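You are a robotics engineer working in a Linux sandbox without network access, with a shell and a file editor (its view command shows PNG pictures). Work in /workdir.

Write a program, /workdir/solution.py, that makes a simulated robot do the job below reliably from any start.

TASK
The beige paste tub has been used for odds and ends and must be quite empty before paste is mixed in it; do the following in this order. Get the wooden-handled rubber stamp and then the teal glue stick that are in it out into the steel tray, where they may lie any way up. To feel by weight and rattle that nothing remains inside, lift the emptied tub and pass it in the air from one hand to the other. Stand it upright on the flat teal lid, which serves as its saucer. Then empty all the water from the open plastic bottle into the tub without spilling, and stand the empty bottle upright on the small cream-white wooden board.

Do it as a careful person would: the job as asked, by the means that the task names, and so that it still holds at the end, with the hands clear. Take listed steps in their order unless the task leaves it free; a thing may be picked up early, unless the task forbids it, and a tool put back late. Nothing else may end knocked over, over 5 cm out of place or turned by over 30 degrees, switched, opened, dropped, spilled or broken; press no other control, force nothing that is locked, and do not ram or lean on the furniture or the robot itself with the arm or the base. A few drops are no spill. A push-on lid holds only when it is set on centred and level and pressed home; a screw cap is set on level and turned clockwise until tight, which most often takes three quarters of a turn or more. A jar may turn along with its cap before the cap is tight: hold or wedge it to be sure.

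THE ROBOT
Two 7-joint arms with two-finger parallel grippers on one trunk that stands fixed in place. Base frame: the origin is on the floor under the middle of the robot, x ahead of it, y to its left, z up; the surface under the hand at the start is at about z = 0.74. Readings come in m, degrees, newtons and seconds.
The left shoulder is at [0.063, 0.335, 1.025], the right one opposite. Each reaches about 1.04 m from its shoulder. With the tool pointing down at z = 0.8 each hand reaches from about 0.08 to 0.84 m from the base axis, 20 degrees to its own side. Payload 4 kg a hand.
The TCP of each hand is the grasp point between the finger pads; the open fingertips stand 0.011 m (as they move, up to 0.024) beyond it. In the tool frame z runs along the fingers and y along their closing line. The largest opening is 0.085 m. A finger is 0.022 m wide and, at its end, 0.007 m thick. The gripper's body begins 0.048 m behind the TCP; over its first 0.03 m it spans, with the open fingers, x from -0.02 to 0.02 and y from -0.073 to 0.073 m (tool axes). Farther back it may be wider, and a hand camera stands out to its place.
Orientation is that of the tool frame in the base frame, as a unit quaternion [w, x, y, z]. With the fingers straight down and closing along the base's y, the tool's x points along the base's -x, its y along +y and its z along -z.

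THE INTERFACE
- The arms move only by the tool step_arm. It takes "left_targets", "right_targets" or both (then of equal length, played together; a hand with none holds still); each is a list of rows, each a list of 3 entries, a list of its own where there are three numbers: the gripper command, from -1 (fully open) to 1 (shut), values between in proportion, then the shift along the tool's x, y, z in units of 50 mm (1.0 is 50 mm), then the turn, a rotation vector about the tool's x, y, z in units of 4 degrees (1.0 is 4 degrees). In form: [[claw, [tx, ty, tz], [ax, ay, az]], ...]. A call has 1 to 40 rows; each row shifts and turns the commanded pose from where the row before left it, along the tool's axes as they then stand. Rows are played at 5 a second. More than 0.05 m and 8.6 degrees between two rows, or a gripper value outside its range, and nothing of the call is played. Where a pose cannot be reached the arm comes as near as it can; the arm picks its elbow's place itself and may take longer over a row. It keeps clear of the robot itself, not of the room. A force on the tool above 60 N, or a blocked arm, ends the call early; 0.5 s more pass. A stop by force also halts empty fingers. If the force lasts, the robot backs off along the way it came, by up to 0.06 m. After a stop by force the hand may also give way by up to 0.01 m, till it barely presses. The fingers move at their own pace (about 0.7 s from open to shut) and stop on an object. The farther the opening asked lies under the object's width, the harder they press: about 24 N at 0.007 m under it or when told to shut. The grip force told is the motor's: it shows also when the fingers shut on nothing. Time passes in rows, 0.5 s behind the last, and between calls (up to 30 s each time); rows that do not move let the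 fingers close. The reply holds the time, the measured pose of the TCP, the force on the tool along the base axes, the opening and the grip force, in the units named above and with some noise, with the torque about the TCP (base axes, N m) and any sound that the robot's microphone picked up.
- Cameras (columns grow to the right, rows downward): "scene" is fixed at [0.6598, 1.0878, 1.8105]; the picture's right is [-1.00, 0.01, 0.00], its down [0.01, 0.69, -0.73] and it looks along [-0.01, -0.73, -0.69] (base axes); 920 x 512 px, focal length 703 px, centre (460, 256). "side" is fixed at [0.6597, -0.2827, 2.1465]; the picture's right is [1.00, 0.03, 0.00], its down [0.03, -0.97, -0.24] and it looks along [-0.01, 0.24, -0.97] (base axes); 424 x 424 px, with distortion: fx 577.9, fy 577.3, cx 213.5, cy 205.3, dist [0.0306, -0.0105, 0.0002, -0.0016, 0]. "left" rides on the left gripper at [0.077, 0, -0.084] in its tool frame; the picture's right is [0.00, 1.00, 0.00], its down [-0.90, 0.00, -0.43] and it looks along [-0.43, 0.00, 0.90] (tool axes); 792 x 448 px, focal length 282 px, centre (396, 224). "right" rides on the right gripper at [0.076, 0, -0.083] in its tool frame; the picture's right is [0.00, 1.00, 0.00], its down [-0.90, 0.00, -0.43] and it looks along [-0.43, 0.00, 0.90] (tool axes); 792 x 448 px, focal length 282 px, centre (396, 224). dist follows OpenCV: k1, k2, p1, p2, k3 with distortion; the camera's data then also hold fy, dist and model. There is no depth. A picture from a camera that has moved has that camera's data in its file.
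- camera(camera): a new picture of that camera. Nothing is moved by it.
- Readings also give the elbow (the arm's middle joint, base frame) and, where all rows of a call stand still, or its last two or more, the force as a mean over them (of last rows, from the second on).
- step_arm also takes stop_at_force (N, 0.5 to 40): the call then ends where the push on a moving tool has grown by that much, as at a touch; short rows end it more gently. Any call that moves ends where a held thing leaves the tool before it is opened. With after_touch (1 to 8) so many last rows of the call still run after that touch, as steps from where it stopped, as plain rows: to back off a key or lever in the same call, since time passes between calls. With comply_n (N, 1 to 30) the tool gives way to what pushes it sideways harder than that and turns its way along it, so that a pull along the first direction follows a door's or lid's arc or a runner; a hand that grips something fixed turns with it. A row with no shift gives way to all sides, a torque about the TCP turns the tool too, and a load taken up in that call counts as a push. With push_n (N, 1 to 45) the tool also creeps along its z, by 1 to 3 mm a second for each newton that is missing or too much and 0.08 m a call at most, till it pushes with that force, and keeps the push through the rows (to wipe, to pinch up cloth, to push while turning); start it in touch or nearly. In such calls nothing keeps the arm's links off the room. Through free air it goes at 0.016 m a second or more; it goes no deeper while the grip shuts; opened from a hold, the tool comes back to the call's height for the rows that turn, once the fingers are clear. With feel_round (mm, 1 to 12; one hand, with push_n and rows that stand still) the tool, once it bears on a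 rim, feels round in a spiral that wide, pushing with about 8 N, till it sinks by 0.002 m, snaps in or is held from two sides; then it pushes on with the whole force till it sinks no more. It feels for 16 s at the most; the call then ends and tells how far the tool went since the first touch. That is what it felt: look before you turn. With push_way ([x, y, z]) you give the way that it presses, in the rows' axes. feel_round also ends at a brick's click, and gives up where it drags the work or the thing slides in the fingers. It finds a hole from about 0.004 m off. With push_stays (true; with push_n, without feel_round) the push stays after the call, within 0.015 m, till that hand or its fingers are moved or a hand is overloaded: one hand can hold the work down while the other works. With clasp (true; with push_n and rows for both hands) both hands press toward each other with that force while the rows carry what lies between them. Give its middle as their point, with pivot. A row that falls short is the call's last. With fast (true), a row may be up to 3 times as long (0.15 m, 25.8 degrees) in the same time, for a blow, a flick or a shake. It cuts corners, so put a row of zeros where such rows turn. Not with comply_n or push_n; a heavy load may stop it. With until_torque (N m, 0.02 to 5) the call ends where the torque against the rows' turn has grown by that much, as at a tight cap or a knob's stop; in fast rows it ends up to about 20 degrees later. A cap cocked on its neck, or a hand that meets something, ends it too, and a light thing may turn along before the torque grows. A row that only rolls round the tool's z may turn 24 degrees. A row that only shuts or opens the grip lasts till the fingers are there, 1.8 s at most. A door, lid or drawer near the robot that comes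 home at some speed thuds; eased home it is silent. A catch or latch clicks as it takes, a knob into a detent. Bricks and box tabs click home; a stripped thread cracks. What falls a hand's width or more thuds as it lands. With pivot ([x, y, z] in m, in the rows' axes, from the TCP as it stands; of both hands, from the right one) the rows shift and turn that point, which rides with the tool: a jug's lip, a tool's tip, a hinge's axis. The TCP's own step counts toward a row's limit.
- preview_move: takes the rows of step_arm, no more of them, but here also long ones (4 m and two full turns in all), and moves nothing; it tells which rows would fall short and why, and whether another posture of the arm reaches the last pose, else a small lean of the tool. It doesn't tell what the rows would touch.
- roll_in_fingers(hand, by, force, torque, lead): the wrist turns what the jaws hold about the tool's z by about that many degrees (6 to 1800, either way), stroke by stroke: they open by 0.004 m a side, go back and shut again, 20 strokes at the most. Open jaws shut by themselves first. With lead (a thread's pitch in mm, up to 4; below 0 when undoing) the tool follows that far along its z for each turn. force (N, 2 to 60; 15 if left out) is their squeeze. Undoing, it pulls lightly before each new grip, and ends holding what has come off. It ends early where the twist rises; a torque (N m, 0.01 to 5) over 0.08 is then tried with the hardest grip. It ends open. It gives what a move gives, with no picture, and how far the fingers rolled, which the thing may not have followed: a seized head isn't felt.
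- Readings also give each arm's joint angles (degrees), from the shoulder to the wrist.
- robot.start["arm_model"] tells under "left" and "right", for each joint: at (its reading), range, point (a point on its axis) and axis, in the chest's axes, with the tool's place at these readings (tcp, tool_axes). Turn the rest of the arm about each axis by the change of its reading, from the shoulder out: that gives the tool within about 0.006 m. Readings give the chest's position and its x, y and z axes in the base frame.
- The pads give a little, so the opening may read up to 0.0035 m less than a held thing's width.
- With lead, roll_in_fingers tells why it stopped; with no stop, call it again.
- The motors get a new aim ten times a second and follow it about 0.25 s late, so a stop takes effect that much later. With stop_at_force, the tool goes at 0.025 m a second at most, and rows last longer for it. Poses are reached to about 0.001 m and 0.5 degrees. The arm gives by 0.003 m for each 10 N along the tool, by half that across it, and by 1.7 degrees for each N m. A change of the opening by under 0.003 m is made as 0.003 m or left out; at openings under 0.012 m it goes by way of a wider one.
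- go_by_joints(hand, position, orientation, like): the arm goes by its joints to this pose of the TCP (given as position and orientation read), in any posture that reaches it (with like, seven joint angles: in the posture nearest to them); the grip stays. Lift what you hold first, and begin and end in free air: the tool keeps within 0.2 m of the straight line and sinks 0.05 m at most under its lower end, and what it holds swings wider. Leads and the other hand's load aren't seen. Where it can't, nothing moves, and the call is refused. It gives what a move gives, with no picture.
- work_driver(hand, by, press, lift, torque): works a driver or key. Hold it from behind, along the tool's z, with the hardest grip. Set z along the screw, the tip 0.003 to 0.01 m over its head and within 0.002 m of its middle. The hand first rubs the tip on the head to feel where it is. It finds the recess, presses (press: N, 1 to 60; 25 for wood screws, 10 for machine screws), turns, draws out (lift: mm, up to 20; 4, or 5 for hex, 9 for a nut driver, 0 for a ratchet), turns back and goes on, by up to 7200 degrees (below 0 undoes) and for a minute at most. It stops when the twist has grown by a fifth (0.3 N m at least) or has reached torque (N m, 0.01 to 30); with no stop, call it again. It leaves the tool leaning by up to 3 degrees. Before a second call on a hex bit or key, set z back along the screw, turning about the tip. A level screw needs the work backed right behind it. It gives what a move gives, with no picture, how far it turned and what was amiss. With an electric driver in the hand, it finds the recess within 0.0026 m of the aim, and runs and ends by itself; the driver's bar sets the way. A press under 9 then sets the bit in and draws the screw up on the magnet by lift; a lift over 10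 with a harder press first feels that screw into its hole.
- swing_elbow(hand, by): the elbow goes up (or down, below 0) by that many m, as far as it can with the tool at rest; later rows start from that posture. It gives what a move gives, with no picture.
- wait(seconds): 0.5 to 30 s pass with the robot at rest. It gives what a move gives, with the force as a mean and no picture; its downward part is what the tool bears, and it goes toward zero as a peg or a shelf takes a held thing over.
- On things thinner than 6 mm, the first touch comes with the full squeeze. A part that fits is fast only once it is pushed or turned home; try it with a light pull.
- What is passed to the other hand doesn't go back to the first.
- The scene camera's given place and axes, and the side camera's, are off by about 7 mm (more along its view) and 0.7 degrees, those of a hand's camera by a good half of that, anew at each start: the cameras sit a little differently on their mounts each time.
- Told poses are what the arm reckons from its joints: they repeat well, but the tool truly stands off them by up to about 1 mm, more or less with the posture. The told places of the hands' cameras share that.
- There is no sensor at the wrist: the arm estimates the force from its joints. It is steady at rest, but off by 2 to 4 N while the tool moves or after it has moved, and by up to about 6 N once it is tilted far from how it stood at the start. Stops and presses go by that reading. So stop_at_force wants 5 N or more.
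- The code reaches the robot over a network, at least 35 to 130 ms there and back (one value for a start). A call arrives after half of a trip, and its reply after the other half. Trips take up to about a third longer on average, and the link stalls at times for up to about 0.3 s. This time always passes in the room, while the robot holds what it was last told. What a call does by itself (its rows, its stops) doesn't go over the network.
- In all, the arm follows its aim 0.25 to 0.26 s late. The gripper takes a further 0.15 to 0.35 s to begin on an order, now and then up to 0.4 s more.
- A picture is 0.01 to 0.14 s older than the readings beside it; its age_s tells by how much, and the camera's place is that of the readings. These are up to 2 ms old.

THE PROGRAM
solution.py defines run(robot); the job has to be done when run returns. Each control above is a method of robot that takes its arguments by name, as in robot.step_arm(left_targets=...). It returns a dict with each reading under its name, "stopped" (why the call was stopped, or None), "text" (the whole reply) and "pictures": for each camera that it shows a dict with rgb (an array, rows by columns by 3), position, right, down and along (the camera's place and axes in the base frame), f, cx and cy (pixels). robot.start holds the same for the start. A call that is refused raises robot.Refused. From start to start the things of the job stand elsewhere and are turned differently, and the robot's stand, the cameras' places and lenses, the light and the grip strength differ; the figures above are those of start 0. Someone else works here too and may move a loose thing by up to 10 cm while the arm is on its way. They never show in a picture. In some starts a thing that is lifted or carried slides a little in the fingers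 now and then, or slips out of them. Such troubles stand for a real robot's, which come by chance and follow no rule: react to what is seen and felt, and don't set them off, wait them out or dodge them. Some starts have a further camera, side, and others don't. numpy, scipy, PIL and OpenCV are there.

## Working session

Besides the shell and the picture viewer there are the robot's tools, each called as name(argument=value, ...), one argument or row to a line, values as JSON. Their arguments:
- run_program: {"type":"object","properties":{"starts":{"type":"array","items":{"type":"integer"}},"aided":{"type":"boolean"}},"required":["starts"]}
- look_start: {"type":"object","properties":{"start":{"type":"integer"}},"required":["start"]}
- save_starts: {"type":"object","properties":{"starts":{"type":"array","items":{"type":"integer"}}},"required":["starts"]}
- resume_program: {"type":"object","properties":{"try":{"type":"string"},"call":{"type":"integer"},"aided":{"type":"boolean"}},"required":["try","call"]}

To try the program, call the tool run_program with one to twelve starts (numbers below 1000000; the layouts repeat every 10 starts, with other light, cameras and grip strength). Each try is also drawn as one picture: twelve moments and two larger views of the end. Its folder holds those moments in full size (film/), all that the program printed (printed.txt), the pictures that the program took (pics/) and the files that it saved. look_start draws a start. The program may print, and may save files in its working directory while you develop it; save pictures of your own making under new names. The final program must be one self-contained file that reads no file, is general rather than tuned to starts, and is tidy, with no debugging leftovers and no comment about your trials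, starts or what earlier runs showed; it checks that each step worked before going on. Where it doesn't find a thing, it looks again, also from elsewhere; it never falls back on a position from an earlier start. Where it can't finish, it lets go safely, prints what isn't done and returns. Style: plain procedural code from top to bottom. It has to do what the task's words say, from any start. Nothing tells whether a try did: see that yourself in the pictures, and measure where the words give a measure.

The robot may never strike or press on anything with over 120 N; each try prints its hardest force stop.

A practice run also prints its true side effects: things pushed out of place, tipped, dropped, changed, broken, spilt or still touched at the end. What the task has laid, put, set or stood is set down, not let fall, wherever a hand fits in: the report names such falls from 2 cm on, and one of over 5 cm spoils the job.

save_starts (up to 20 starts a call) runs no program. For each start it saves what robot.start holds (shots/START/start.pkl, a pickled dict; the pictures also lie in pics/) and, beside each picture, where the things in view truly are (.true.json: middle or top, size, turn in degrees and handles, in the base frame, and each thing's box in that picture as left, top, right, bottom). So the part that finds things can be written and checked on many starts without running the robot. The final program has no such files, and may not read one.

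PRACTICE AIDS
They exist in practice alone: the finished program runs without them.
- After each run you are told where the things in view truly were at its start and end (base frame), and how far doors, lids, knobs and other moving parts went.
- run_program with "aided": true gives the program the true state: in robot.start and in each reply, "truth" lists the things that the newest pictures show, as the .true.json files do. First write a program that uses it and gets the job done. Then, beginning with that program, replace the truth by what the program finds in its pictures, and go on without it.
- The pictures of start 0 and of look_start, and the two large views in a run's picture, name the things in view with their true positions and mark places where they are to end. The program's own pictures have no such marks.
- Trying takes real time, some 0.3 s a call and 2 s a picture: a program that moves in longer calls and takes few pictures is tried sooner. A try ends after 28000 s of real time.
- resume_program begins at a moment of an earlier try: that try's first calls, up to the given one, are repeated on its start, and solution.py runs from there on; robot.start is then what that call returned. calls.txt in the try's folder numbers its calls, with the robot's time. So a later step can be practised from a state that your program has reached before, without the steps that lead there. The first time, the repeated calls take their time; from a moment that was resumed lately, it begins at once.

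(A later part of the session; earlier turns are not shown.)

```bash
cd /workdir && ls && cat src/a_kin.py
```

```text
__pycache__
base.py
dump.py
ex1.py
ex2.py
ex3.py
ex4.py
ex5.py
ex5b.py
ex6.py
ex6b.py
ex7.py
m.py
mont.py
pics
runs
shots
solution.py
src
start0
t1.py
t2.py
v
"""Empty the paste tub, pass it from hand to hand onto its lid, fill it and put the bottle away."""
import itertools

import cv2
import numpy as np
from scipy import ndimage
from scipy.optimize import least_squares, minimize
from scipy.spatial.transform import Rotation

# Sizes of the things, in metres.
TABLE = 0.74
TUB_HEIGHT, TUB_RIM, TUB_FOOT = 0.075, 0.0525, 0.044
LID_RADIUS, LID_HEIGHT = 0.058, 0.013
BOTTLE_RADIUS, BOTTLE_HEIGHT, MOUTH_RADIUS = 0.032, 0.213, 0.013
BOARD_SIZE, BOARD_HEIGHT = (0.26, 0.12), 0.008
TRAY_SIZE, TRAY_HEIGHT, TRAY_FLOOR = (0.275, 0.15), 0.027, 0.004
KNOB_RADIUS, KNOB_HEIGHT = 0.0157, 0.062
GLUE_RADIUS, GLUE_LENGTH = 0.0125, 0.097
FULL_OPENING = 0.0853

HANDS = ("left", "right")
OTHER = {"left": "right", "right": "left"}
UP = np.array([0.0, 0.0, 1.0])

state = {}


class Trouble(Exception):
    """A step could not be done."""


# ---------------------------------------------------------------- geometry

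def unit(v):
    v = np.asarray(v, float)
    return v / np.maximum(np.linalg.norm(v, axis=-1, keepdims=True), 1e-12)


def heading(degrees):
    a = np.radians(degrees)
    return np.stack([np.cos(a), np.sin(a), np.zeros_like(a)], -1)


def bearing(v):
    return np.degrees(np.arctan2(v[..., 1], v[..., 0]))


def angle_between(a, b):
    return np.degrees(np.arccos(np.clip(np.sum(unit(a) * unit(b), -1), -1, 1)))


def turn(axis, degrees):
    return Rotation.from_rotvec(unit(axis) * np.radians(degrees)).as_matrix()


def swing(a, b):
    """The smallest turn that takes direction a to direction b."""
    return turn(np.cross(a, b) + [1e-12, 0, 0], angle_between(a, b))


def frame(rotation, position):
    pose = np.eye(4)
    pose[:3, :3], pose[:3, 3] = rotation, position
    return pose


def tool(position, yaw, pitch, roll=0.0):
    """Tool pose pointing toward yaw and pitch degrees below level, the camera on top at no roll."""
    level = np.array([[0, 0, 1.0], [0, -1, 0], [1, 0, 0]])
    return frame(turn(UP, yaw) @ turn([0, 1, 0], pitch) @ level @ turn(UP, roll), position)


def shifted(pose, by):
    pose = np.array(pose)
    pose[..., :3, 3] += by
    return pose


def backed(pose, distance):
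    return shifted(pose, -distance * pose[..., :3, 2])


def raised(pose, height):
    pose = np.array(pose)
    pose[..., 2, 3] = np.maximum(pose[..., 2, 3], height)
    return pose


def turned(pose, rotation, about):
    return frame(rotation @ pose[:3, :3], about + rotation @ (pose[:3, 3] - about))


def place(pose, points):
    return np.asarray(points) @ np.swapaxes(pose[..., :3, :3], -1, -2) + (
        pose[..., :3, 3] if np.ndim(points) == 1 else pose[..., None, :3, 3])


def local(pose, points):
    return (np.asarray(points) - pose[:3, 3]) @ pose[:3, :3]


def between(a, b, step, step_degrees):
    """Evenly spaced poses after a up to b; both may be stacks of poses."""
    a, b = np.broadcast_arrays(a, b)
    spin = Rotation.from_matrix(np.swapaxes(a[..., :3, :3], -1, -2) @ b[..., :3, :3]).as_rotvec()
    shift = b[..., :3, 3] - a[..., :3, 3]
    count = int(np.ceil(max(1e-6, np.linalg.norm(shift, axis=-1).max() / step,
                            np.degrees(np.linalg.norm(spin, axis=-1).max()) / step_degrees)))
    poses = []
    for k in range(1, count + 1):
        pose = shifted(a, shift * k / count)
        pose[..., :3, :3] = a[..., :3, :3] @ Rotation.from_rotvec(spin * k / count).as_matrix()
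        poses.append(pose)
    return poses


# ---------------------------------------------------------------- arm model

def load_arm_models(start):
    chest = frame(np.array(start["chest axes"]).T, start["chest position"])
    state["arm"] = {}
    for hand in HANDS:
        model = start["arm_model"][hand]
        axes = unit(np.array(model["axis"]) @ chest[:3, :3].T)
        state["arm"][hand] = {
            "at": np.array(model["at"]), "range": np.array(model["range"]), "axes": axes,
            "cross": np.array([np.cross(np.eye(3), a) for a in axes]),
            "points": place(chest, np.array(model["point"])),
            "tool": chest @ frame(Rotation.from_matrix(np.array(model["tool_axes"]).T).as_matrix(), model["tcp"])}


def forward(hand, joints):
    """Tool poses, joint points and joint axes for a stack of joint angles."""
    arm = state["arm"][hand]
    angles = np.radians(joints - arm["at"])[..., None, None]
    turns = np.eye(3) + np.sin(angles) * arm["cross"] + (1 - np.cos(angles)) * (arm["cross"] @ arm["cross"])
    pose = np.tile(np.eye(4), (len(joints), 1, 1))
    link = pose.copy()
    points, axes = np.empty((len(joints), 7, 3)), np.empty((len(joints), 7, 3))
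    for k, point in enumerate(arm["points"]):
        points[:, k] = pose[:, :3, :3] @ point + pose[:, :3, 3]
        axes[:, k] = pose[:, :3, :3] @ arm["axes"][k]
        link[:, :3, :3], link[:, :3, 3] = turns[:, k], point - turns[:, k] @ point
        pose = pose @ link
    return pose @ arm["tool"], points, axes


def inverse(hand, goals, joints, rounds):
    """Least-motion joint angles for a stack of tool poses, and by how much each falls short."""
    low, high = state["arm"][hand]["range"].T
    for k in range(rounds + 1):
        pose, points, axes = forward(hand, joints)
        spin = Rotation.from_matrix(goals[..., :3, :3] @ np.swapaxes(pose[:, :3, :3], 1, 2)).as_rotvec()
        error = np.hstack([goals[..., :3, 3] - pose[:, :3, 3], 0.3 * spin])
        miss = np.linalg.norm(error, axis=1)
        if k == rounds or miss.max() < 2e-4:
            return joints, miss
        error *= np.minimum(1, 0.1 / np.maximum(miss, 1e-9))[:, None]
        jacobian = np.concatenate([np.cross(axes, pose[:, None, :3, 3] - points), 0.3 * axes], 2)
        gram = np.swapaxes(jacobian, 1, 2) @ jacobian + 2e-4 * np.eye(6)
        step = (jacobian @ np.linalg.solve(gram, error[..., None]))[..., 0]
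        joints = np.clip(joints + np.degrees(step), low, high)


def seed_postures(hand, goals):
    """Elbow-up postures for each goal: three swings of the elbow, the wrist bent either way."""
    side = 1 if hand == "right" else -1
    shoulder = state["arm"][hand]["points"][1]
    aim = side * bearing(backed(goals, 0.31)[:, :3, 3] - shoulder)
    seeds = []
    for elbow, flip in itertools.product((0, 25, -25), (0, 1)):
        joints = np.tile([0.0, 40, -elbow, 80, 0, 45, 0], (len(goals), 1))
        joints[:, 0] = aim - elbow
        joints = inverse(hand, goals, joints, 40)[0] if not flip else flipped(hand, goals, seeds[-1])
        seeds.append(joints)
    return np.concatenate(seeds), np.tile(np.arange(len(goals)), len(seeds))


def flipped(hand, goals, joints):
    joints = joints.copy()
    joints[:, [4, 6]] = joints[:, [4, 6]] % 360 - 180
    joints[:, 5] *= -1
    return inverse(hand, goals, joints, 15)[0]


# ---------------------------------------------------------------- clearances

def fingertip(opening):
    """How far the fingertips stand beyond the TCP."""
    return np.sqrt(0.0575 ** 2 - (0.037 - (FULL_OPENING - opening) / 2) ** 2) - 0.033


def hand_balls(opening):
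    """The hand as balls (x, y, z, radius) in the tool frame; the first PAD_BALLS are the pads."""
    half, tip = opening / 2, fingertip(opening)
    shut = 0.8 * (1 - opening / FULL_OPENING)
    knuckle = np.array([0.0306 + 0.0317 * np.cos(shut - 0.12), -0.0835 + 0.0317 * np.sin(shut - 0.12)])
    bars = [((half + 0.004, tip - 0.004), (half + 0.004, tip - 0.028), 4, 0.007, 0.0045),
            ((half + 0.008, tip - 0.034), (half + 0.019, tip - 0.046), 2, 0.006, 0.008),
            ((half + 0.0256, tip - 0.051), knuckle, 4, 0.006, 0.008),
            ((half + 0.0075, tip - 0.046), (0.0132, -0.0775), 3, 0.0125, 0.007)]
    balls = [(x, side * y, z, radius) for a, b, count, wide, radius in bars
             for y, z in np.linspace(a, b, count) for side in (-1, 1) for x in (-wide, wide)]
    balls += [(0, -0.018, -0.088, 0.027), (0, 0.018, -0.088, 0.027), (0, 0, -0.115, 0.04), (0, 0, -0.15, 0.042),
              (0, 0, -0.19, 0.046), (0, 0, -0.235, 0.046), (0, 0, -0.275, 0.048), (0, 0, -0.31, 0.058),
              (0.075, 0, -0.099, 0.025), (0.05, 0, -0.115, 0.018), (-0.038, 0, -0.097, 0.024),
              (0.056, -0.03, -0.14, 0.02), (0.056, 0, -0.14, 0.02), (0.056, 0.03, -0.14, 0.02)]
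    return np.array(balls)


PAD_BALLS, FINGER_BALLS = 16, 52


def placed_balls(pose, balls):
    centres = place(pose, balls[:, :3])
    return np.concatenate([centres, np.broadcast_to(balls[:, 3:], centres.shape[:-1] + (1,))], -1)


def link_balls(points):
    """Upper arm and forearm as balls, for a stack of joint points."""
    centres = [points[:, a] + (points[:, b] - points[:, a]) * k
               for a, b, shares in ((1, 3, (0.4, 0.6, 0.8, 1)), (3, 5, (0.2, 0.4, 0.6, 0.8))) for k in shares]
    return np.concatenate([np.stack(centres, 1), np.full((len(points), len(centres), 1), 0.055)], -1)


def rod(a, b, radius):
    """A rod with round ends, as balls."""
    count = int(np.linalg.norm(np.subtract(b, a)) / (0.6 * radius)) + 2
    return np.column_stack([np.linspace(a, b, count), np.full(count, radius)])


def gaps(balls, others):
    """For each ball, the gap to the nearest of the others."""
    a, b = balls[..., :3], others[..., :3]
    square = (a * a).sum(-1)[..., None] + (b * b).sum(-1)[..., None, :] - 2 * a @ np.swapaxes(b, -1, -2)
    return (np.sqrt(np.maximum(square, 0)) - others[..., None, :, 3]).min(-1) - balls[..., 3]


def tub_gaps(balls, tub):
    """For each ball, the gap to the wall of a tub with this pose (origin under its foot)."""
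    points = local(tub, balls[..., :3])
    flat = np.stack([np.hypot(points[..., 0], points[..., 1]) - TUB_FOOT, points[..., 2]], -1)
    wall = np.array([TUB_RIM - TUB_FOOT, TUB_HEIGHT])
    along = np.clip(flat @ wall / (wall @ wall), 0, 1)
    return np.linalg.norm(flat - along[..., None] * wall, axis=-1) - balls[..., 3] - 0.001


def trunk_gaps(balls):
    """For each ball, the gap to the robot's own shelf, mast and arm bases."""
    points = balls[..., :3]
    shelf = np.linalg.norm(np.maximum(np.abs(points - [0.06, 0, 0.845]) - [0.085, 0.45, 0.03], 0), axis=-1)
    mast = np.hypot(points[..., 0] - 0.04, points[..., 1]) - 0.03
    bases = np.linalg.norm([points[..., 0] - 0.06, np.abs(points[..., 1]) - 0.33,
                            np.maximum(points[..., 2] - 1.03, 0)], axis=0) - 0.055
    return np.minimum(np.minimum(shelf, mast), bases) - balls[..., 3]
```

```bash
cd /workdir && cat src/b_move.py src/c_plan.py
```

```text
# ---------------------------------------------------------------- talking to the robot

def call(control, **arguments):
    reply = getattr(state["robot"], control)(**arguments)
    if "left_position" in reply:
        state["now"] = reply
    return reply


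def pose_of(hand):
    w, x, y, z = state["now"][hand + "_orientation"]
    return frame(Rotation.from_quat([x, y, z, w]).as_matrix(), state["now"][hand + "_position"])


def joints_of(hand):
    return np.array(state["now"][hand + "_joint angles"])


def opening_of(hand):
    return state["now"][hand + "_gripper_width"]


def claw(hand):
    return float(np.clip(1 - 2 * state["asked"][hand] / FULL_OPENING, -1, 1))


def set_opening(hand, opening):
    state["asked"][hand] = opening
    call("step_arm", **{hand + "_targets": [[claw(hand), [0, 0, 0], [0, 0, 0]]]})
    return opening_of(hand)


def rows_through(hand, poses):
    rows, last = [], pose_of(hand)
    for pose in poses:
        spin = Rotation.from_matrix(last[:3, :3].T @ pose[:3, :3]).as_rotvec(degrees=True)
        rows.append([claw(hand), (local(last, pose[:3, 3]) / 0.05).tolist(), (spin / 4).tolist()])
        last = pose
    return rows


def play(hand, poses, **options):
    """One row for each pose. Returns why the hand stopped early, or None."""
    rows = rows_through(hand, poses)
    for first in range(0, len(rows), 40):
        stopped = call("step_arm", **{hand + "_targets": rows[first:first + 40]}, **options)["stopped"]
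        if stopped:
            return stopped
    return None


def glide(hand, route, step=0.03, step_degrees=6.0, **options):
    """Go along straight lines through the poses of a route."""
    poses = [pose_of(hand)]
    for goal in np.reshape(route, (-1, 4, 4)):
        poses += between(poses[-1], goal, step, step_degrees)
    return play(hand, poses[1:], **options)


# ---------------------------------------------------------------- planning

SAFE_HEIGHT = 1.07
WRIST = 0.31

# Each thing as balls in its own frame, whose origin is the middle of its foot.
SHAPES = {
    "bottle": np.vstack([rod([0, 0, 0.026], [0, 0, 0.135], 0.033), rod([0, 0, 0.162], [0, 0, 0.163], 0.026),
                         rod([0, 0, 0.183], [0, 0, 0.2], 0.017)]),
    "glue": rod([0, 0, 0.01], [0, 0, GLUE_LENGTH - 0.01], 0.0135),
    "stamp": np.vstack([rod([0, 0, 0.03], [0, 0, KNOB_HEIGHT], KNOB_RADIUS),
                        rod([-0.018, 0, 0.012], [0.018, 0, 0.012], 0.019)]),
    "tub": np.array([[*(radius * heading(a) + height * UP), 0.014] for a in range(0, 360, 30)
                     for radius, height in ((0.033, 0.012), (0.037, 0.038), (0.041, 0.064))])}


def arm_balls(hand, joints, opening):
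    pose, points, _ = forward(hand, joints)
    return np.concatenate([placed_balls(pose, hand_balls(opening)), link_balls(points)], 1)


def surroundings(hand, opening=None, skip=(), load=None, other=None, pinch=False):
    """What a moving hand has to keep clear of. load is (name, pose in the tool frame)."""
    opening = opening_of(hand) if opening is None else opening
    if other is None:
        other = arm_balls(OTHER[hand], joints_of(OTHER[hand])[None], opening_of(OTHER[hand]))[0]
    things = {name: pose for name, pose in state["things"].items()
              if name in SHAPES and name not in skip and not (load and name == load[0])}
    solid = [placed_balls(pose, SHAPES[name]) for name, pose in things.items() if name != "tub"]
    return {"hand": hand_balls(opening), "other": other, "tub": things.get("tub"), "pinch": pinch,
            "solid": np.vstack(solid + [[0, 0, 0, 0.1]]),
            "load": placed_balls(load[1], SHAPES[load[0]]) if load else np.zeros((0, 4))}


def room_for(poses, links, around):
    """How much room a stack of tool poses has: 1 is ample, 0 is none."""
    own = placed_balls(poses, np.vstack([around["hand"], around["load"]]))
    balls = np.concatenate([own, links], 1)
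    is_finger = np.arange(balls.shape[1]) < FINGER_BALLS
    is_load = np.zeros(balls.shape[1], bool)
    is_load[len(around["hand"]):own.shape[1]] = True
    gap = gaps(balls, around["solid"])
    if around["tub"] is not None:
        to_tub = tub_gaps(balls, around["tub"])
        if around["pinch"]:
            to_tub[:, :PAD_BALLS] = 1
        gap = np.minimum(gap, to_tub)
    room = (gap + 0.003 * is_load) / np.where(is_finger | is_load, 0.006, 0.025)
    back = np.linalg.norm(balls[..., :3] - poses[:, None, :3, 3], axis=-1)
    clutter = np.where(is_finger, 0, np.clip(0.3 * back, 0.02, 0.12))
    height = balls[..., 2] - balls[..., 3] - TABLE - clutter
    room = np.minimum(room, np.where(is_load, 1, height / np.where(is_finger, 0.003, 0.02)))
    room = np.minimum(room, gaps(balls, around["other"]) / np.where(back < 0.2, 0.02, 0.04))
    room[:, :own.shape[1]] = np.minimum(room[:, :own.shape[1]], trunk_gaps(own) / 0.04)
    return np.minimum(room.min(1), 1)


def room_for_hand(poses, around):
    return room_for(poses, np.zeros((len(poses), 0, 4)), around)


def ease(hand, joints, around):
    """Like room_for, for whole postures: also counts joint limits and a low elbow."""
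    low, high = state["arm"][hand]["range"].T
    pose, points, _ = forward(hand, joints)
    limits = (np.minimum(joints - low, high - joints) - 2) / [20, 20, 20, 16, 22, 16, 22]
    elbow = (points[:, 3, 2] - 0.95) / 0.15
    return np.minimum.reduce([room_for(pose, link_balls(points), around), limits.min(1), elbow])


def follow(hand, joints, routes, around):
    """The least ease along each route from each posture, and the postures at the end."""
    joints, margin = np.array(joints, float), np.ones(len(joints))
    last = forward(hand, joints)[0]
    for goal in np.swapaxes(routes, 0, 1):
        alive = np.flatnonzero(margin > 0)
        for poses in between(last[alive], goal[alive], 0.03, 8) if len(alive) else []:
            live = margin[alive] > 0
            if not live.any():
                break
            now = alive[live]
            joints[now], miss = inverse(hand, poses[live], joints[now], 6)
            margin[now] = np.where(miss > 0.003, -1, np.minimum(margin[now], ease(hand, joints[now], around)))
        last = goal
    return margin, joints


def gate(hand, poses, height=SAFE_HEIGHT):
    """Poses high over the things and in easy reach, from which these can be come at."""
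    poses = raised(poses, height)
    wrist = backed(poses, WRIST)[..., :3, 3] - state["arm"][hand]["points"][1]
    out = np.linalg.norm(wrist[..., :2], axis=-1)
    wanted = np.clip(out, np.sqrt(np.maximum(0.36 ** 2 - wrist[..., 2] ** 2, 0.04)),
                     np.sqrt(np.maximum(0.68 ** 2 - wrist[..., 2] ** 2, 0.04)))
    return shifted(poses, unit(wrist * [1, 1, 0]) * (wanted - out)[..., None])


def ways_to(hand, routes, around, by_joints=True):
    """All ways into these routes, as (score, route's index, lead-in, end posture), best first."""
    routes = np.asarray(routes)
    index = np.flatnonzero(room_for_hand(routes[:, -1], around) > 0)
    if not len(index):
        return []
    routes, now = routes[index], joints_of(hand)
    here = gate(hand, pose_of(hand))
    there = gate(hand, routes[:, 0])
    lifted = np.tile(raised(pose_of(hand), min(here[2, 3], pose_of(hand)[2, 3] + 0.06)), (len(routes), 1, 1))
    ways = []
    for cost, lead in ((0, []), (0.06, [lifted, np.tile(here, (len(routes), 1, 1)), there])):
        whole = np.concatenate([np.stack(lead, 1), routes], 1) if lead else routes
        margin, ends = follow(hand, np.tile(now, (len(routes), 1)), whole, around)
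        ways += [(margin[k] - cost - 0.0003 * np.abs(ends[k] - now).max(), index[k],
                  {"glide": whole[k, :len(lead) + 1]}, ends[k]) for k in np.flatnonzero(margin > 0)]
    if by_joints:
        seeds, of = seed_postures(hand, there)
        margin, ends = follow(hand, seeds, routes[of], around)
        ways += [(margin[k] - 0.15 - 0.0003 * np.abs(ends[k] - now).max(), index[of[k]],
                  {"joints": seeds[k], "glide": routes[of[k], :1]}, ends[k]) for k in np.flatnonzero(margin > 0)]
    return sorted(ways, key=lambda way: -way[0])


def best_ways(ways, liking):
    return sorted([(score + liking[k], k, lead, end) for score, k, lead, end in ways], key=lambda way: -way[0])


def rise(hand):
    """Bring a hand up over the things."""
    pose = pose_of(hand)
    if pose[2, 3] < SAFE_HEIGHT - 0.005:
        return glide(hand, [raised(pose, min(SAFE_HEIGHT, pose[2, 3] + 0.06)), gate(hand, pose)], 0.04)
    return None


def change_posture(hand, joints):
    """Go by joints to a high posture, on a way that is clear of the things. Says whether it did."""
    around = surroundings(hand)
    rise(hand)
    for height in (None, 1.2):
        goal = joints
        if height:
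            glide(hand, gate(hand, pose_of(hand), height), 0.04)
            goal = inverse(hand, gate(hand, forward(hand, joints[None])[0], height), joints[None], 30)[0][0]
        poses, points, _ = forward(hand, np.linspace(joints_of(hand), goal, 40))
        if room_for(poses, link_balls(points), around).min() < 0.5:
            continue
        x, y, z, w = Rotation.from_matrix(poses[-1, :3, :3]).as_quat()
        try:
            reply = call("go_by_joints", hand=hand, position=poses[-1, :3, 3].tolist(),
                         orientation=[w, x, y, z], like=goal.tolist())
        except state["robot"].Refused:
            continue
        if not reply["stopped"]:
            return not glide(hand, forward(hand, joints[None])[0]) if height else True
    return False


def enter(hand, ways, what):
    """Take the best way that works, up to the first pose of its route. Returns the route's index."""
    for _, index, lead, _ in ways[:6]:
        if "joints" in lead and not change_posture(hand, lead["joints"]):
            continue
        stopped = glide(hand, lead["glide"], 0.035, 8)
        if stopped:
            raise Trouble(f"the {hand} hand was stopped on its way to {what}: {stopped}")
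        return index
    raise Trouble(f"the {hand} hand finds no way to {what}")


def approach(hand, routes, liking, around, what, by_joints=True):
    return enter(hand, best_ways(ways_to(hand, routes, around, by_joints), liking), what)
```

```bash
cd /workdir && cat src/dbg.py src/log.py ex5b.py ex6b.py ex7.py; cat m.py
```

```text
import pickle
np.set_printoptions(precision=4, suppress=True, linewidth=200)
def begin(robot):
    state.update(robot=robot, now=robot.start, asked={h: FULL_OPENING for h in HANDS})
    load_arm_models(robot.start if 'arm_model' in robot.start else ARM0)
def truth(r,name):
    for t in r.get('truth',[]):
        if t['name']==name and 'centre' in t: return t
def show(r,*names):
    for n in names:
        t=truth(r,n); print('   T',n,t and {k:v for k,v in t.items() if k not in('name','box','size')})
def info(h,tag=''):
    n=state['now']; print(tag,h,'t',n['t'],n[h+'_position'],'w',n[h+'_gripper_width'],'F',n[h+'_wrist_force'],'q',n[h+'_joint angles'],n['stopped'])
def jump(h,pose,k=0):
    q,i=seed_postures(h,pose[None]); x,y,z,w=Rotation.from_matrix(pose[:3,:3]).as_quat()
    call('go_by_joints',hand=h,position=pose[:3,3].tolist(),orientation=[w,x,y,z],like=q[k].tolist()); info(h,'jump'); print('   want',q[k].round(1))
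def true_update(cam='scene'):
    r=call('camera',camera=cam)
    absorb(r); return r
def absorb(r):
    th=state.setdefault('things',{})
    for key,name in (('tub','paste tub'),('lid','tub lid'),('bottle','water bottle'),('board','primed board'),('tray','steel tray'),('glue','glue stick'),('stamp','rubber stamp')):
        t=truth(r,name)
        if t is None: continue
        c=np.array(t['centre']); R=turn(UP,t['yaw']); h=t['size'][2]
        if key=='stamp':
            ax=unit(np.array(t['handles'][0])-c); R=swing(UP,ax)@R
        th[key]=frame(R,c-R[:,2]*h/2)
    for t in r.get('truth',[]):
        if t['name']=='steel tray' and 'top' in t: th['tray']=frame(turn(UP,t['yaw']),[*t['top'][:2],TABLE])
ARM0={'arm_model': {'left': {'at': [32.39, 4.4, -0.58, 79.19, 0.06, 96.38, 146.98], 'range': [[-175.0, 175.0], [-126.0, 126.0], [-175.0, 175.0], [2.0, 145.0], [-175.0, 175.0], [-117.0, 117.0], [-175.0, 175.0]], 'point': [[0.06, 0.33, -0.1284], [0.0629, 0.3345, 0.0], [0.0799, 0.3313, 0.2098], [0.0901, 0.3173, 0.4195], [0.2604, 0.1992, 0.4428], [0.3486, 0.1418, 0.4546], [0.3486, 0.1416, 0.2872]], 'axis': [[0.0, 0.0, -1.0], [0.5356, 0.8445, 0.0], [0.0648, -0.0411, 0.9971], [0.5442, 0.839, -0.0008], [0.8338, -0.5407, 0.1117], [0.5441, 0.839, 0.0002], [0.0007, -0.0001, -1.0]], 'slides': [False, False, False, False, False, False, False], 'tcp': [0.3487, 0.1416, 0.1451], 'tool_axes': [[-1.0, -0.001, -0.0007], [-0.001, 1.0, -0.0001], [0.0007, -0.0001, -1.0]]}, 'right': {'at': [10.94, 3.93, -22.99, 81.09, 1.57, 95.36, 146.43], 'range': [[-175.0, 175.0], [-126.0, 126.0], [-175.0, 175.0], [2.0, 145.0], [-175.0, 175.0], [-117.0, 117.0], [-175.0, 175.0]], 'point': [[0.06, -0.33, -0.1284], [0.061, -0.3353, 0.0], [0.0764, -0.3388, 0.2099], [0.087, -0.3308, 0.4199], [0.256, -0.2102, 0.4393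], [0.3436, -0.1515, 0.4491], [0.3434, -0.1515, 0.2817]], 'axis': [[0.0, 0.0, 1.0], [-0.1897, 0.9818, 0.0], [-0.0673, -0.013, -0.9977], [-0.5573, 0.8299, 0.0268], [-0.828, -0.553, -0.0923], [-0.5554, 0.8316, -0.0005], [0.0007, 0.0011, 1.0]], 'slides': [False, False, False, False, False, False, False], 'tcp': [0.3433, -0.1517, 0.1396], 'tool_axes': [[-1.0, -0.0029, 0.0007], [-0.0029, 1.0, -0.0011], [-0.0007, -0.0011, -1.0]]}}, 'chest position': [0.0001, 0.0, 1.0247], 'chest axes': [[1.0, 0.0, 0.0], [0.0, 1.0, 0.0], [0.0, 0.0, 1.0]]}


import pickle, time
LOG=[]
_call=call
def call(control, **arguments):
    r=_call(control, **arguments)
    e={'control':control,'args':{k:(len(v) if k.endswith('targets') else v) for k,v in arguments.items()},'stopped':r.get('stopped'),'truth':r.get('truth'),
       'now':{k:v for k,v in state['now'].items() if k not in('pictures','truth','arm_model')},'pictures':r.get('pictures'),'tag':state.get('tag'),
       'things':{k:np.array(v) for k,v in state.get('things',{}).items()}}
    LOG.append(e)
    if r.get('stopped') and 'as much as was asked' not in r['stopped']: print('STOPPED',len(LOG),state['now']['t'],r['stopped'])
    if 'left_position' in r:
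        for k in r:
            if 'sound' in k or 'hear' in k: print('SOUND',len(LOG),r['t'],k,r[k])
    return r
def dump_log(robot):
    pickle.dump({'start':robot.start,'log':LOG,'calib':state.get('mount')},open('log.pkl','wb'))
def pos(name): return state['things'][name][:3,3]
def pinch_pose(tub,angle,lean,flip,depth=0.022):
    out=heading(angle); wall=unit(out*(TUB_RIM-TUB_FOOT)+UP*TUB_HEIGHT); tang=np.cross(UP,out)
    z=-(wall*np.cos(np.radians(lean))+tang*np.sin(np.radians(lean))); y=np.cross(tang,wall)*flip
    return tub@frame(np.column_stack([np.cross(y,z),y,z]),out*TUB_RIM+UP*TUB_HEIGHT+z*(depth-fingertip(0)))
def park(hand):
    s=1 if hand=='left' else -1
    R=[[tool([0.4,0.45*s,1.12],y,p)] for y in range(-90,0,30) for p in (60,40) for y in [y*s]]
    approach(hand,R,np.zeros(len(R)),surroundings(hand),'park'); info(hand,'park')
def tt(tag):
    print(tag,'cpu',round(time.process_time(),1),'t',state['now']['t'])
import time
def to_tray(h,name,spot):
    th=state['things']; rel=np.linalg.inv(pose_of(h))@th[name]
    goal=place(th['tray'],np.array(spot))
    G=[frame(turn(UP,y),goal)@np.linalg.inv(rel) for y in range(-180,180,15)]
    R=[[shifted(g,UP*0.1),shifted(g,UP*0.01)] for g in G]
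    k=approach(h,R,np.zeros(len(R)),surroundings(h,load=(name,rel)),'tray',False); info(h,'over tray')
    true_update(h)
    glide(h,R[k][1]); print(glide(h,shifted(G[k],-UP*0.008),0.002,stop_at_force=5)); info(h,'down'); print(G[k][:3,3])
    set_opening(h,opening_of(h)+0.016); glide(h,R[k][0]); show(true_update(h),'rubber stamp','glue stick')
def first(robot):
    th=state['things']
    tub=pos('tub')+UP*TUB_HEIGHT; knob=place(th['stamp'],UP*KNOB_HEIGHT)
    fork=shifted(backed(tool(tub-heading(-49)*0.018,-49,20),0.011),UP*0.0105)
    park('right')
    R=[[shifted(fork,UP*0.07),shifted(fork,UP*0.012)]]
    approach('left',R,[0],surroundings('left'),'fork'); info('left','fork'); tt('fork')
    true_update('left')
    if np.linalg.norm(pos('tub')+UP*TUB_HEIGHT-tub)>0.004: print('TUB MOVED'); return first(robot)
    glide('left',R[0][1]); print(glide('left',shifted(fork,-UP*0.01),step=0.002,stop_at_force=5)); info('left')
    h='right'; set_opening(h,0.046)
    G=[backed(tool(knob,y,p,r),0.006) for y in range(-180,180,10) for p in (90,80,70,60) for r in (0,180)]
    R=[[shifted(g,UP*0.13),g] for g in G]
    k=approach(h,R,np.zeros(len(R)),surroundings(h,skip=['stamp']),'knob'); info(h,'knob'); tt('knob'); print(G[k])
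    true_update(h); true_update('left')
    glide(h,G[k],0.015); set_opening(h,0); info(h)
    print(glide(h,shifted(G[k],UP*0.01),0.002)); print(glide(h,R[k][0],0.015)); info(h)
    show(true_update('left'),'rubber stamp','glue stick','paste tub'); true_update(h)
    glide('left',shifted(pose_of('left'),UP*0.03-heading(-49)*0.05)); park('left')
    to_tray(h,'stamp',[0.03,0,TRAY_FLOOR]); tt('stamp done')
    true_update('scene'); set_opening(h,0.04)
    cap=place(th['glue'],UP*0.085)
    G=[backed(tool(cap,y,p,r),0.01) for y in range(-180,180,10) for p in (90,80,70,60) for r in (0,180)]
    R=[[shifted(g,UP*0.12),g] for g in G]
    k=approach(h,R,np.array([-0.3*g[2,2] for g in G]),surroundings(h,skip=['glue']),'glue'); info(h,'glue')
    true_update(h); glide(h,G[k],0.015); set_opening(h,0); info(h); print(glide(h,R[k][0],0.015)); 
    show(true_update(h),'glue stick')
    to_tray(h,'glue',[0.09,0.02,TRAY_FLOOR]); tt('glue done')
    # tub
    true_update('scene'); set_opening(h,0.03)
    C=[(a,l,f) for a in range(-180,180,15) for l in (-30,30) for f in (-1,1)]
    G=[pinch_pose(th['tub'],*c) for c in C]
    R=[[shifted(g,UP*0.1),backed(g,0.04),g] for g in G]
    k=approach(h,R,np.zeros(len(R)),surroundings(h,pinch=True),'tub'); info(h,'tub'); print(C[k])
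    true_update(h); G=pinch_pose(th['tub'],*C[k]); glide(h,[shifted(G,UP*0.1),backed(G,0.04),G],0.015); G=[G]*len(R); set_opening(h,0); info(h); print(glide(h,R[k][0],0.015)); info(h)
    show(true_update(h),'paste tub'); a0,l0,f0=C[k]; a0+=bearing(G[k][:3,3]*0+np.array([1,0,0]))
    rel=np.linalg.inv(pose_of(h))@th['tub']
    H=[frame(turn(UP,y),[0.55,0.0,0.9])@np.linalg.inv(rel) for y in range(-180,180,15)]
    k=approach(h,[[g] for g in H],np.array([g[1,2] for g in H]),surroundings(h,load=('tub',rel)),'pass',False); info(h,'pass')
    show(true_update(h),'paste tub')
    o='left'; set_opening(o,0.03)
    C=[(a,l,f) for a in range(-180,180,15) for l in (-40,-30,-20,20,30,40) for f in (-1,1)]
    G=[pinch_pose(th['tub'],*c) for c in C]
    R=[[backed(g,0.08),g] for g in G]
    W=best_ways(ways_to(o,R,surroundings(o,pinch=True)),np.zeros(len(R))); print([(round(w[0],2),C[w[1]]) for w in W[:10]])
    k=enter(o,W,'take'); info(o,'take'); tt('take')
    true_update(o); print(call('preview_move',left_targets=rows_through(o,between(pose_of(o),G[k],0.015,5)))['text'])
    print(glide(o,G[k],0.015)); info(o); print(G[k][:3,3]); set_opening(o,0); info(o); info(h); true_update('scene')
    set_opening(h,0.025); show(true_update(o),'paste tub'); print(glide(h,backed(pose_of(h),0.06),0.015)); show(true_update(h),'paste tub')
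    rel=np.linalg.inv(pose_of(o))@th['tub']
    park(h); true_update(h)
    goal=pos('lid')+UP*0.013
    G=[frame(turn(UP,y),goal)@np.linalg.inv(rel) for y in range(-180,180,15)]
    R=[[shifted(g,UP*0.1),shifted(g,UP*0.018)] for g in G]
    k=approach(o,R,np.zeros(len(R)),surroundings(o,load=('tub',rel)),'lid',False); info(o,'over lid')
    true_update(o); true_update('scene'); d=pos('lid')+UP*0.013-goal; R=shifted(np.array(R),d); G=shifted(np.array(G),d); glide(o,R[k]); print(glide(o,shifted(G[k],-UP*0.008),0.002,stop_at_force=5)); info(o,'down'); print(G[k][:3,3])
    show(true_update(o),'paste tub','tub lid')
    set_opening(o,0.025); glide(o,backed(pose_of(o),0.06),0.015); show(true_update(o),'paste tub','tub lid'); tt('tub done')
    park(o)
GRIP_HEIGHT=0.1
def lip_height(tilt, lead):
    t=np.radians(tilt)
    h=np.linspace(0,BOTTLE_HEIGHT,72); r=np.interp(h,[0,0.14,0.19,BOTTLE_HEIGHT],[BOTTLE_RADIUS,BOTTLE_RADIUS,0.017,MOUTH_RADIUS])
    back=(BOTTLE_HEIGHT-h)*np.sin(t)-(r-MOUTH_RADIUS)*np.cos(t)+lead
    drop=(BOTTLE_HEIGHT-h)*np.cos(t)+(r-MOUTH_RADIUS)*np.sin(t)
    return max(0.016,(drop[back<TUB_RIM+0.012]).max()+0.012,drop.max()-0.05)
def pour_route(rim,held,yaw,axis_pitch,sense,tilts):
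    # held: bottle in tool frame
    upright=swing(held[:3,2],UP); upright=turn(UP,yaw-bearing(upright[:,2]))@upright
    axis=turn(UP,yaw)@turn([0,1,0],axis_pitch)[:,0]; s2=np.sin(np.radians(axis_pitch))**2
    out=[]
    for tilt in tilts:
        roll=np.degrees(np.arccos(np.clip((np.cos(np.radians(tilt))-s2)/(1-s2),-1,1)))
        R=turn(axis,sense*roll)@upright; a=R@held[:3,2]; way=unit(a*[1,1,0]); downhill=unit(-UP+a*a[2])
        lead=np.interp(tilt,[95,125],[0.014,0.004])
        mouth=rim-way*lead+UP*lip_height(tilt,lead)-downhill*MOUTH_RADIUS
        out.append(frame(R,mouth-R@place(held,UP*BOTTLE_HEIGHT)))
    return out
def second(robot):
    th=state['things']; h='right'; set_opening(h,FULL_OPENING); true_update('scene')
    rim=pos('tub')+UP*TUB_HEIGHT
    Y=list(range(-90,121,15)); G=[tool(pos('bottle')+UP*GRIP_HEIGHT,y,20) for y in Y]
    R=[[shifted(g,-heading(y)*0.09+UP*0.03),shifted(g,-heading(y)*0.05),g,shifted(g,UP*0.1)] for y,g in zip(Y,G)]
    W=ways_to(h,[r[:3] for r in R],surroundings(h,skip=['bottle'])); 
    held=np.linalg.inv(G[0])@frame(turn(UP,Y[0]),pos('bottle'))
    P=[(y,a,s) for y in range(-90,151,15) for a in (10,20) for s in (1,-1)]
    PR=np.array([pour_route(rim,held,*p,[15,35,55,70,85,100,115,135]) for p in P])
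    ar=surroundings(h,0.064,load=('bottle',held)); ok=np.flatnonzero(np.min([room_for_hand(PR[:,j],ar) for j in range(8)],0)>0); print(len(ok),len(P))
    res=[]
    for w in W[:16]:
        routes=np.concatenate([np.tile(R[w[1]][3],(len(ok),1,1,1)),PR[ok]],1)
        m,e=follow(h,np.tile(w[3],(len(ok),1)),routes,ar); res.append((w[0]+m.max(),)+w[1:])
    tt('pour plan'); res.sort(key=lambda w:-w[0])
    print([(round(float(w[0]),2),Y[w[1]]) for w in res[:4]]); k=enter(h,res,'bottle'); info(h,'pre'); true_update(h)
    d=pos('bottle')+UP*GRIP_HEIGHT-G[k][:3,3]; print('bottle moved',d); R=shifted(np.array(R),d); glide(h,R[k][:3],0.015); true_update(h); set_opening(h,0); info(h); print(state['now']['right_grasp_force'])
    print(glide(h,R[k][3],0.01)); info(h); show(true_update(h),'water bottle')
    W=ways_to(h,PR,ar,False); print([(round(w[0],2),P[w[1]]) for w in W[:8]])
    j=W[0][1]; print(glide(h,W[0][2]['glide'],0.02,4)); info(h)
    o='left'; 
    L=[[tool(rim-heading(y)*0.2+UP*0.06,y,0)] for y in range(-150,0,15)]; L=[[tool(rim-heading(y)*d+UP*z,y,p)] for y in range(-150,0,15) for d,z,p in ((0.2,0.1,15),(0.2,0.2,30))]
    try: approach(o,L,np.zeros(len(L)),surroundings(o),'watch')
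    except Trouble as e: print(e)
    show(true_update(o),'water bottle')
    tilts=list(range(20,55,5))+list(np.arange(55,110,1.0))+list(range(110,136,2))
    poses=pour_route(rim,held,*P[j],tilts)
    for i in range(0,len(poses),25):
        print(play(h,poses[i:i+25])); info(h,str(tilts[min(i+6,len(tilts)-1)])); print(state['now'].get('sound'),[l for l in state['now']['text'].split('\n') if 'sound' in l]); r=true_update(o)
    call('wait',seconds=4); info(h); true_update(o)
    print(play(h,pour_route(rim,held,*P[j],range(130,10,-5)))); info(h); true_update(o)
    park(o)
    S=[(d,y) for d in (0,-0.03,0.03,-0.06,0.06,-0.08,0.08) for y in range(-30,91,10)]
    G=[frame(turn(UP,y),place(th['board'],np.array([d,0,BOARD_HEIGHT])))@np.linalg.inv(held) for d,y in S]
    R=[[shifted(g,UP*0.08),shifted(g,UP*0.008)] for g in G]
    k=approach(h,R,np.array([-5*abs(d) for d,y in S]),surroundings(h,load=('bottle',held)),'board',False); print(S[k]); info(h,'board')
    true_update(h); glide(h,R[k][1],0.015); print(glide(h,shifted(G[k],-UP*0.012),0.002,stop_at_force=5)); info(h,'down'); print(G[k][:3,3])
    set_opening(h,FULL_OPENING); glide(h,shifted(pose_of(h),-heading(S[k][1])*0.1+UP*0.03),0.015); show(true_update(h),'water bottle'); rise(h)
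def survey():
    state['asked']={h:0.0 for h in HANDS}
    for poses in ({'left':tool([0.42,0.22,1.1],90,90),'right':tool([0.42,-0.22,1.1],90,90)},{'left':tool([0.52,0.2,1.08],-10,50),'right':tool([0.5,-0.22,1.1],10,50)}):
        rows={h:between(pose_of(h),poses[h],0.04,8) for h in HANDS}; n=max(map(len,rows.values()))
        call('step_arm',**{h+'_targets':rows_through(h,rows[h]+[rows[h][-1]]*(n+1-len(rows[h]))) for h in HANDS})
        for h in HANDS: info(h,'survey'); true_update(h)
    set_opening('left',FULL_OPENING)
def run(robot):
    try:
        begin(robot); absorb(robot.start); survey()
        first(robot); second(robot)
    except Trouble as e: print('TROUBLE',e)
    finally: dump_log(robot)
import sys,cv2,numpy as np
# usage: m.py out cols scale files...   (file may carry :x0,y0,x1,y1)
out=sys.argv[1];cols=int(sys.argv[2]);sc=float(sys.argv[3]);ims=[]
for f in sys.argv[4:]:
    b=None
    if ':' in f: f,b=f.split(':'); b=list(map(int,b.split(',')))
    im=cv2.imread(f)
    if b: im=im[b[1]:b[3],b[0]:b[2]]
    im=cv2.resize(im,None,fx=sc,fy=sc,interpolation=cv2.INTER_CUBIC if sc>1 else cv2.INTER_AREA)
    cv2.putText(im,'/'.join(f.split('/')[-3:]).replace('/pics','').replace('.png',''),(4,14),0,0.45,(0,255,255),1)
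    ims.append(im)
H=max(i.shape[0] for i in ims);W=max(i.shape[1] for i in ims)
ims=[cv2.copyMakeBorder(i,0,H-i.shape[0],0,W-i.shape[1],0) for i in ims]
while len(ims)%cols: ims.append(np.zeros_like(ims[0]))
cv2.imwrite(out,np.vstack([np.hstack(ims[i:i+cols]) for i in range(0,len(ims),cols)]))
```

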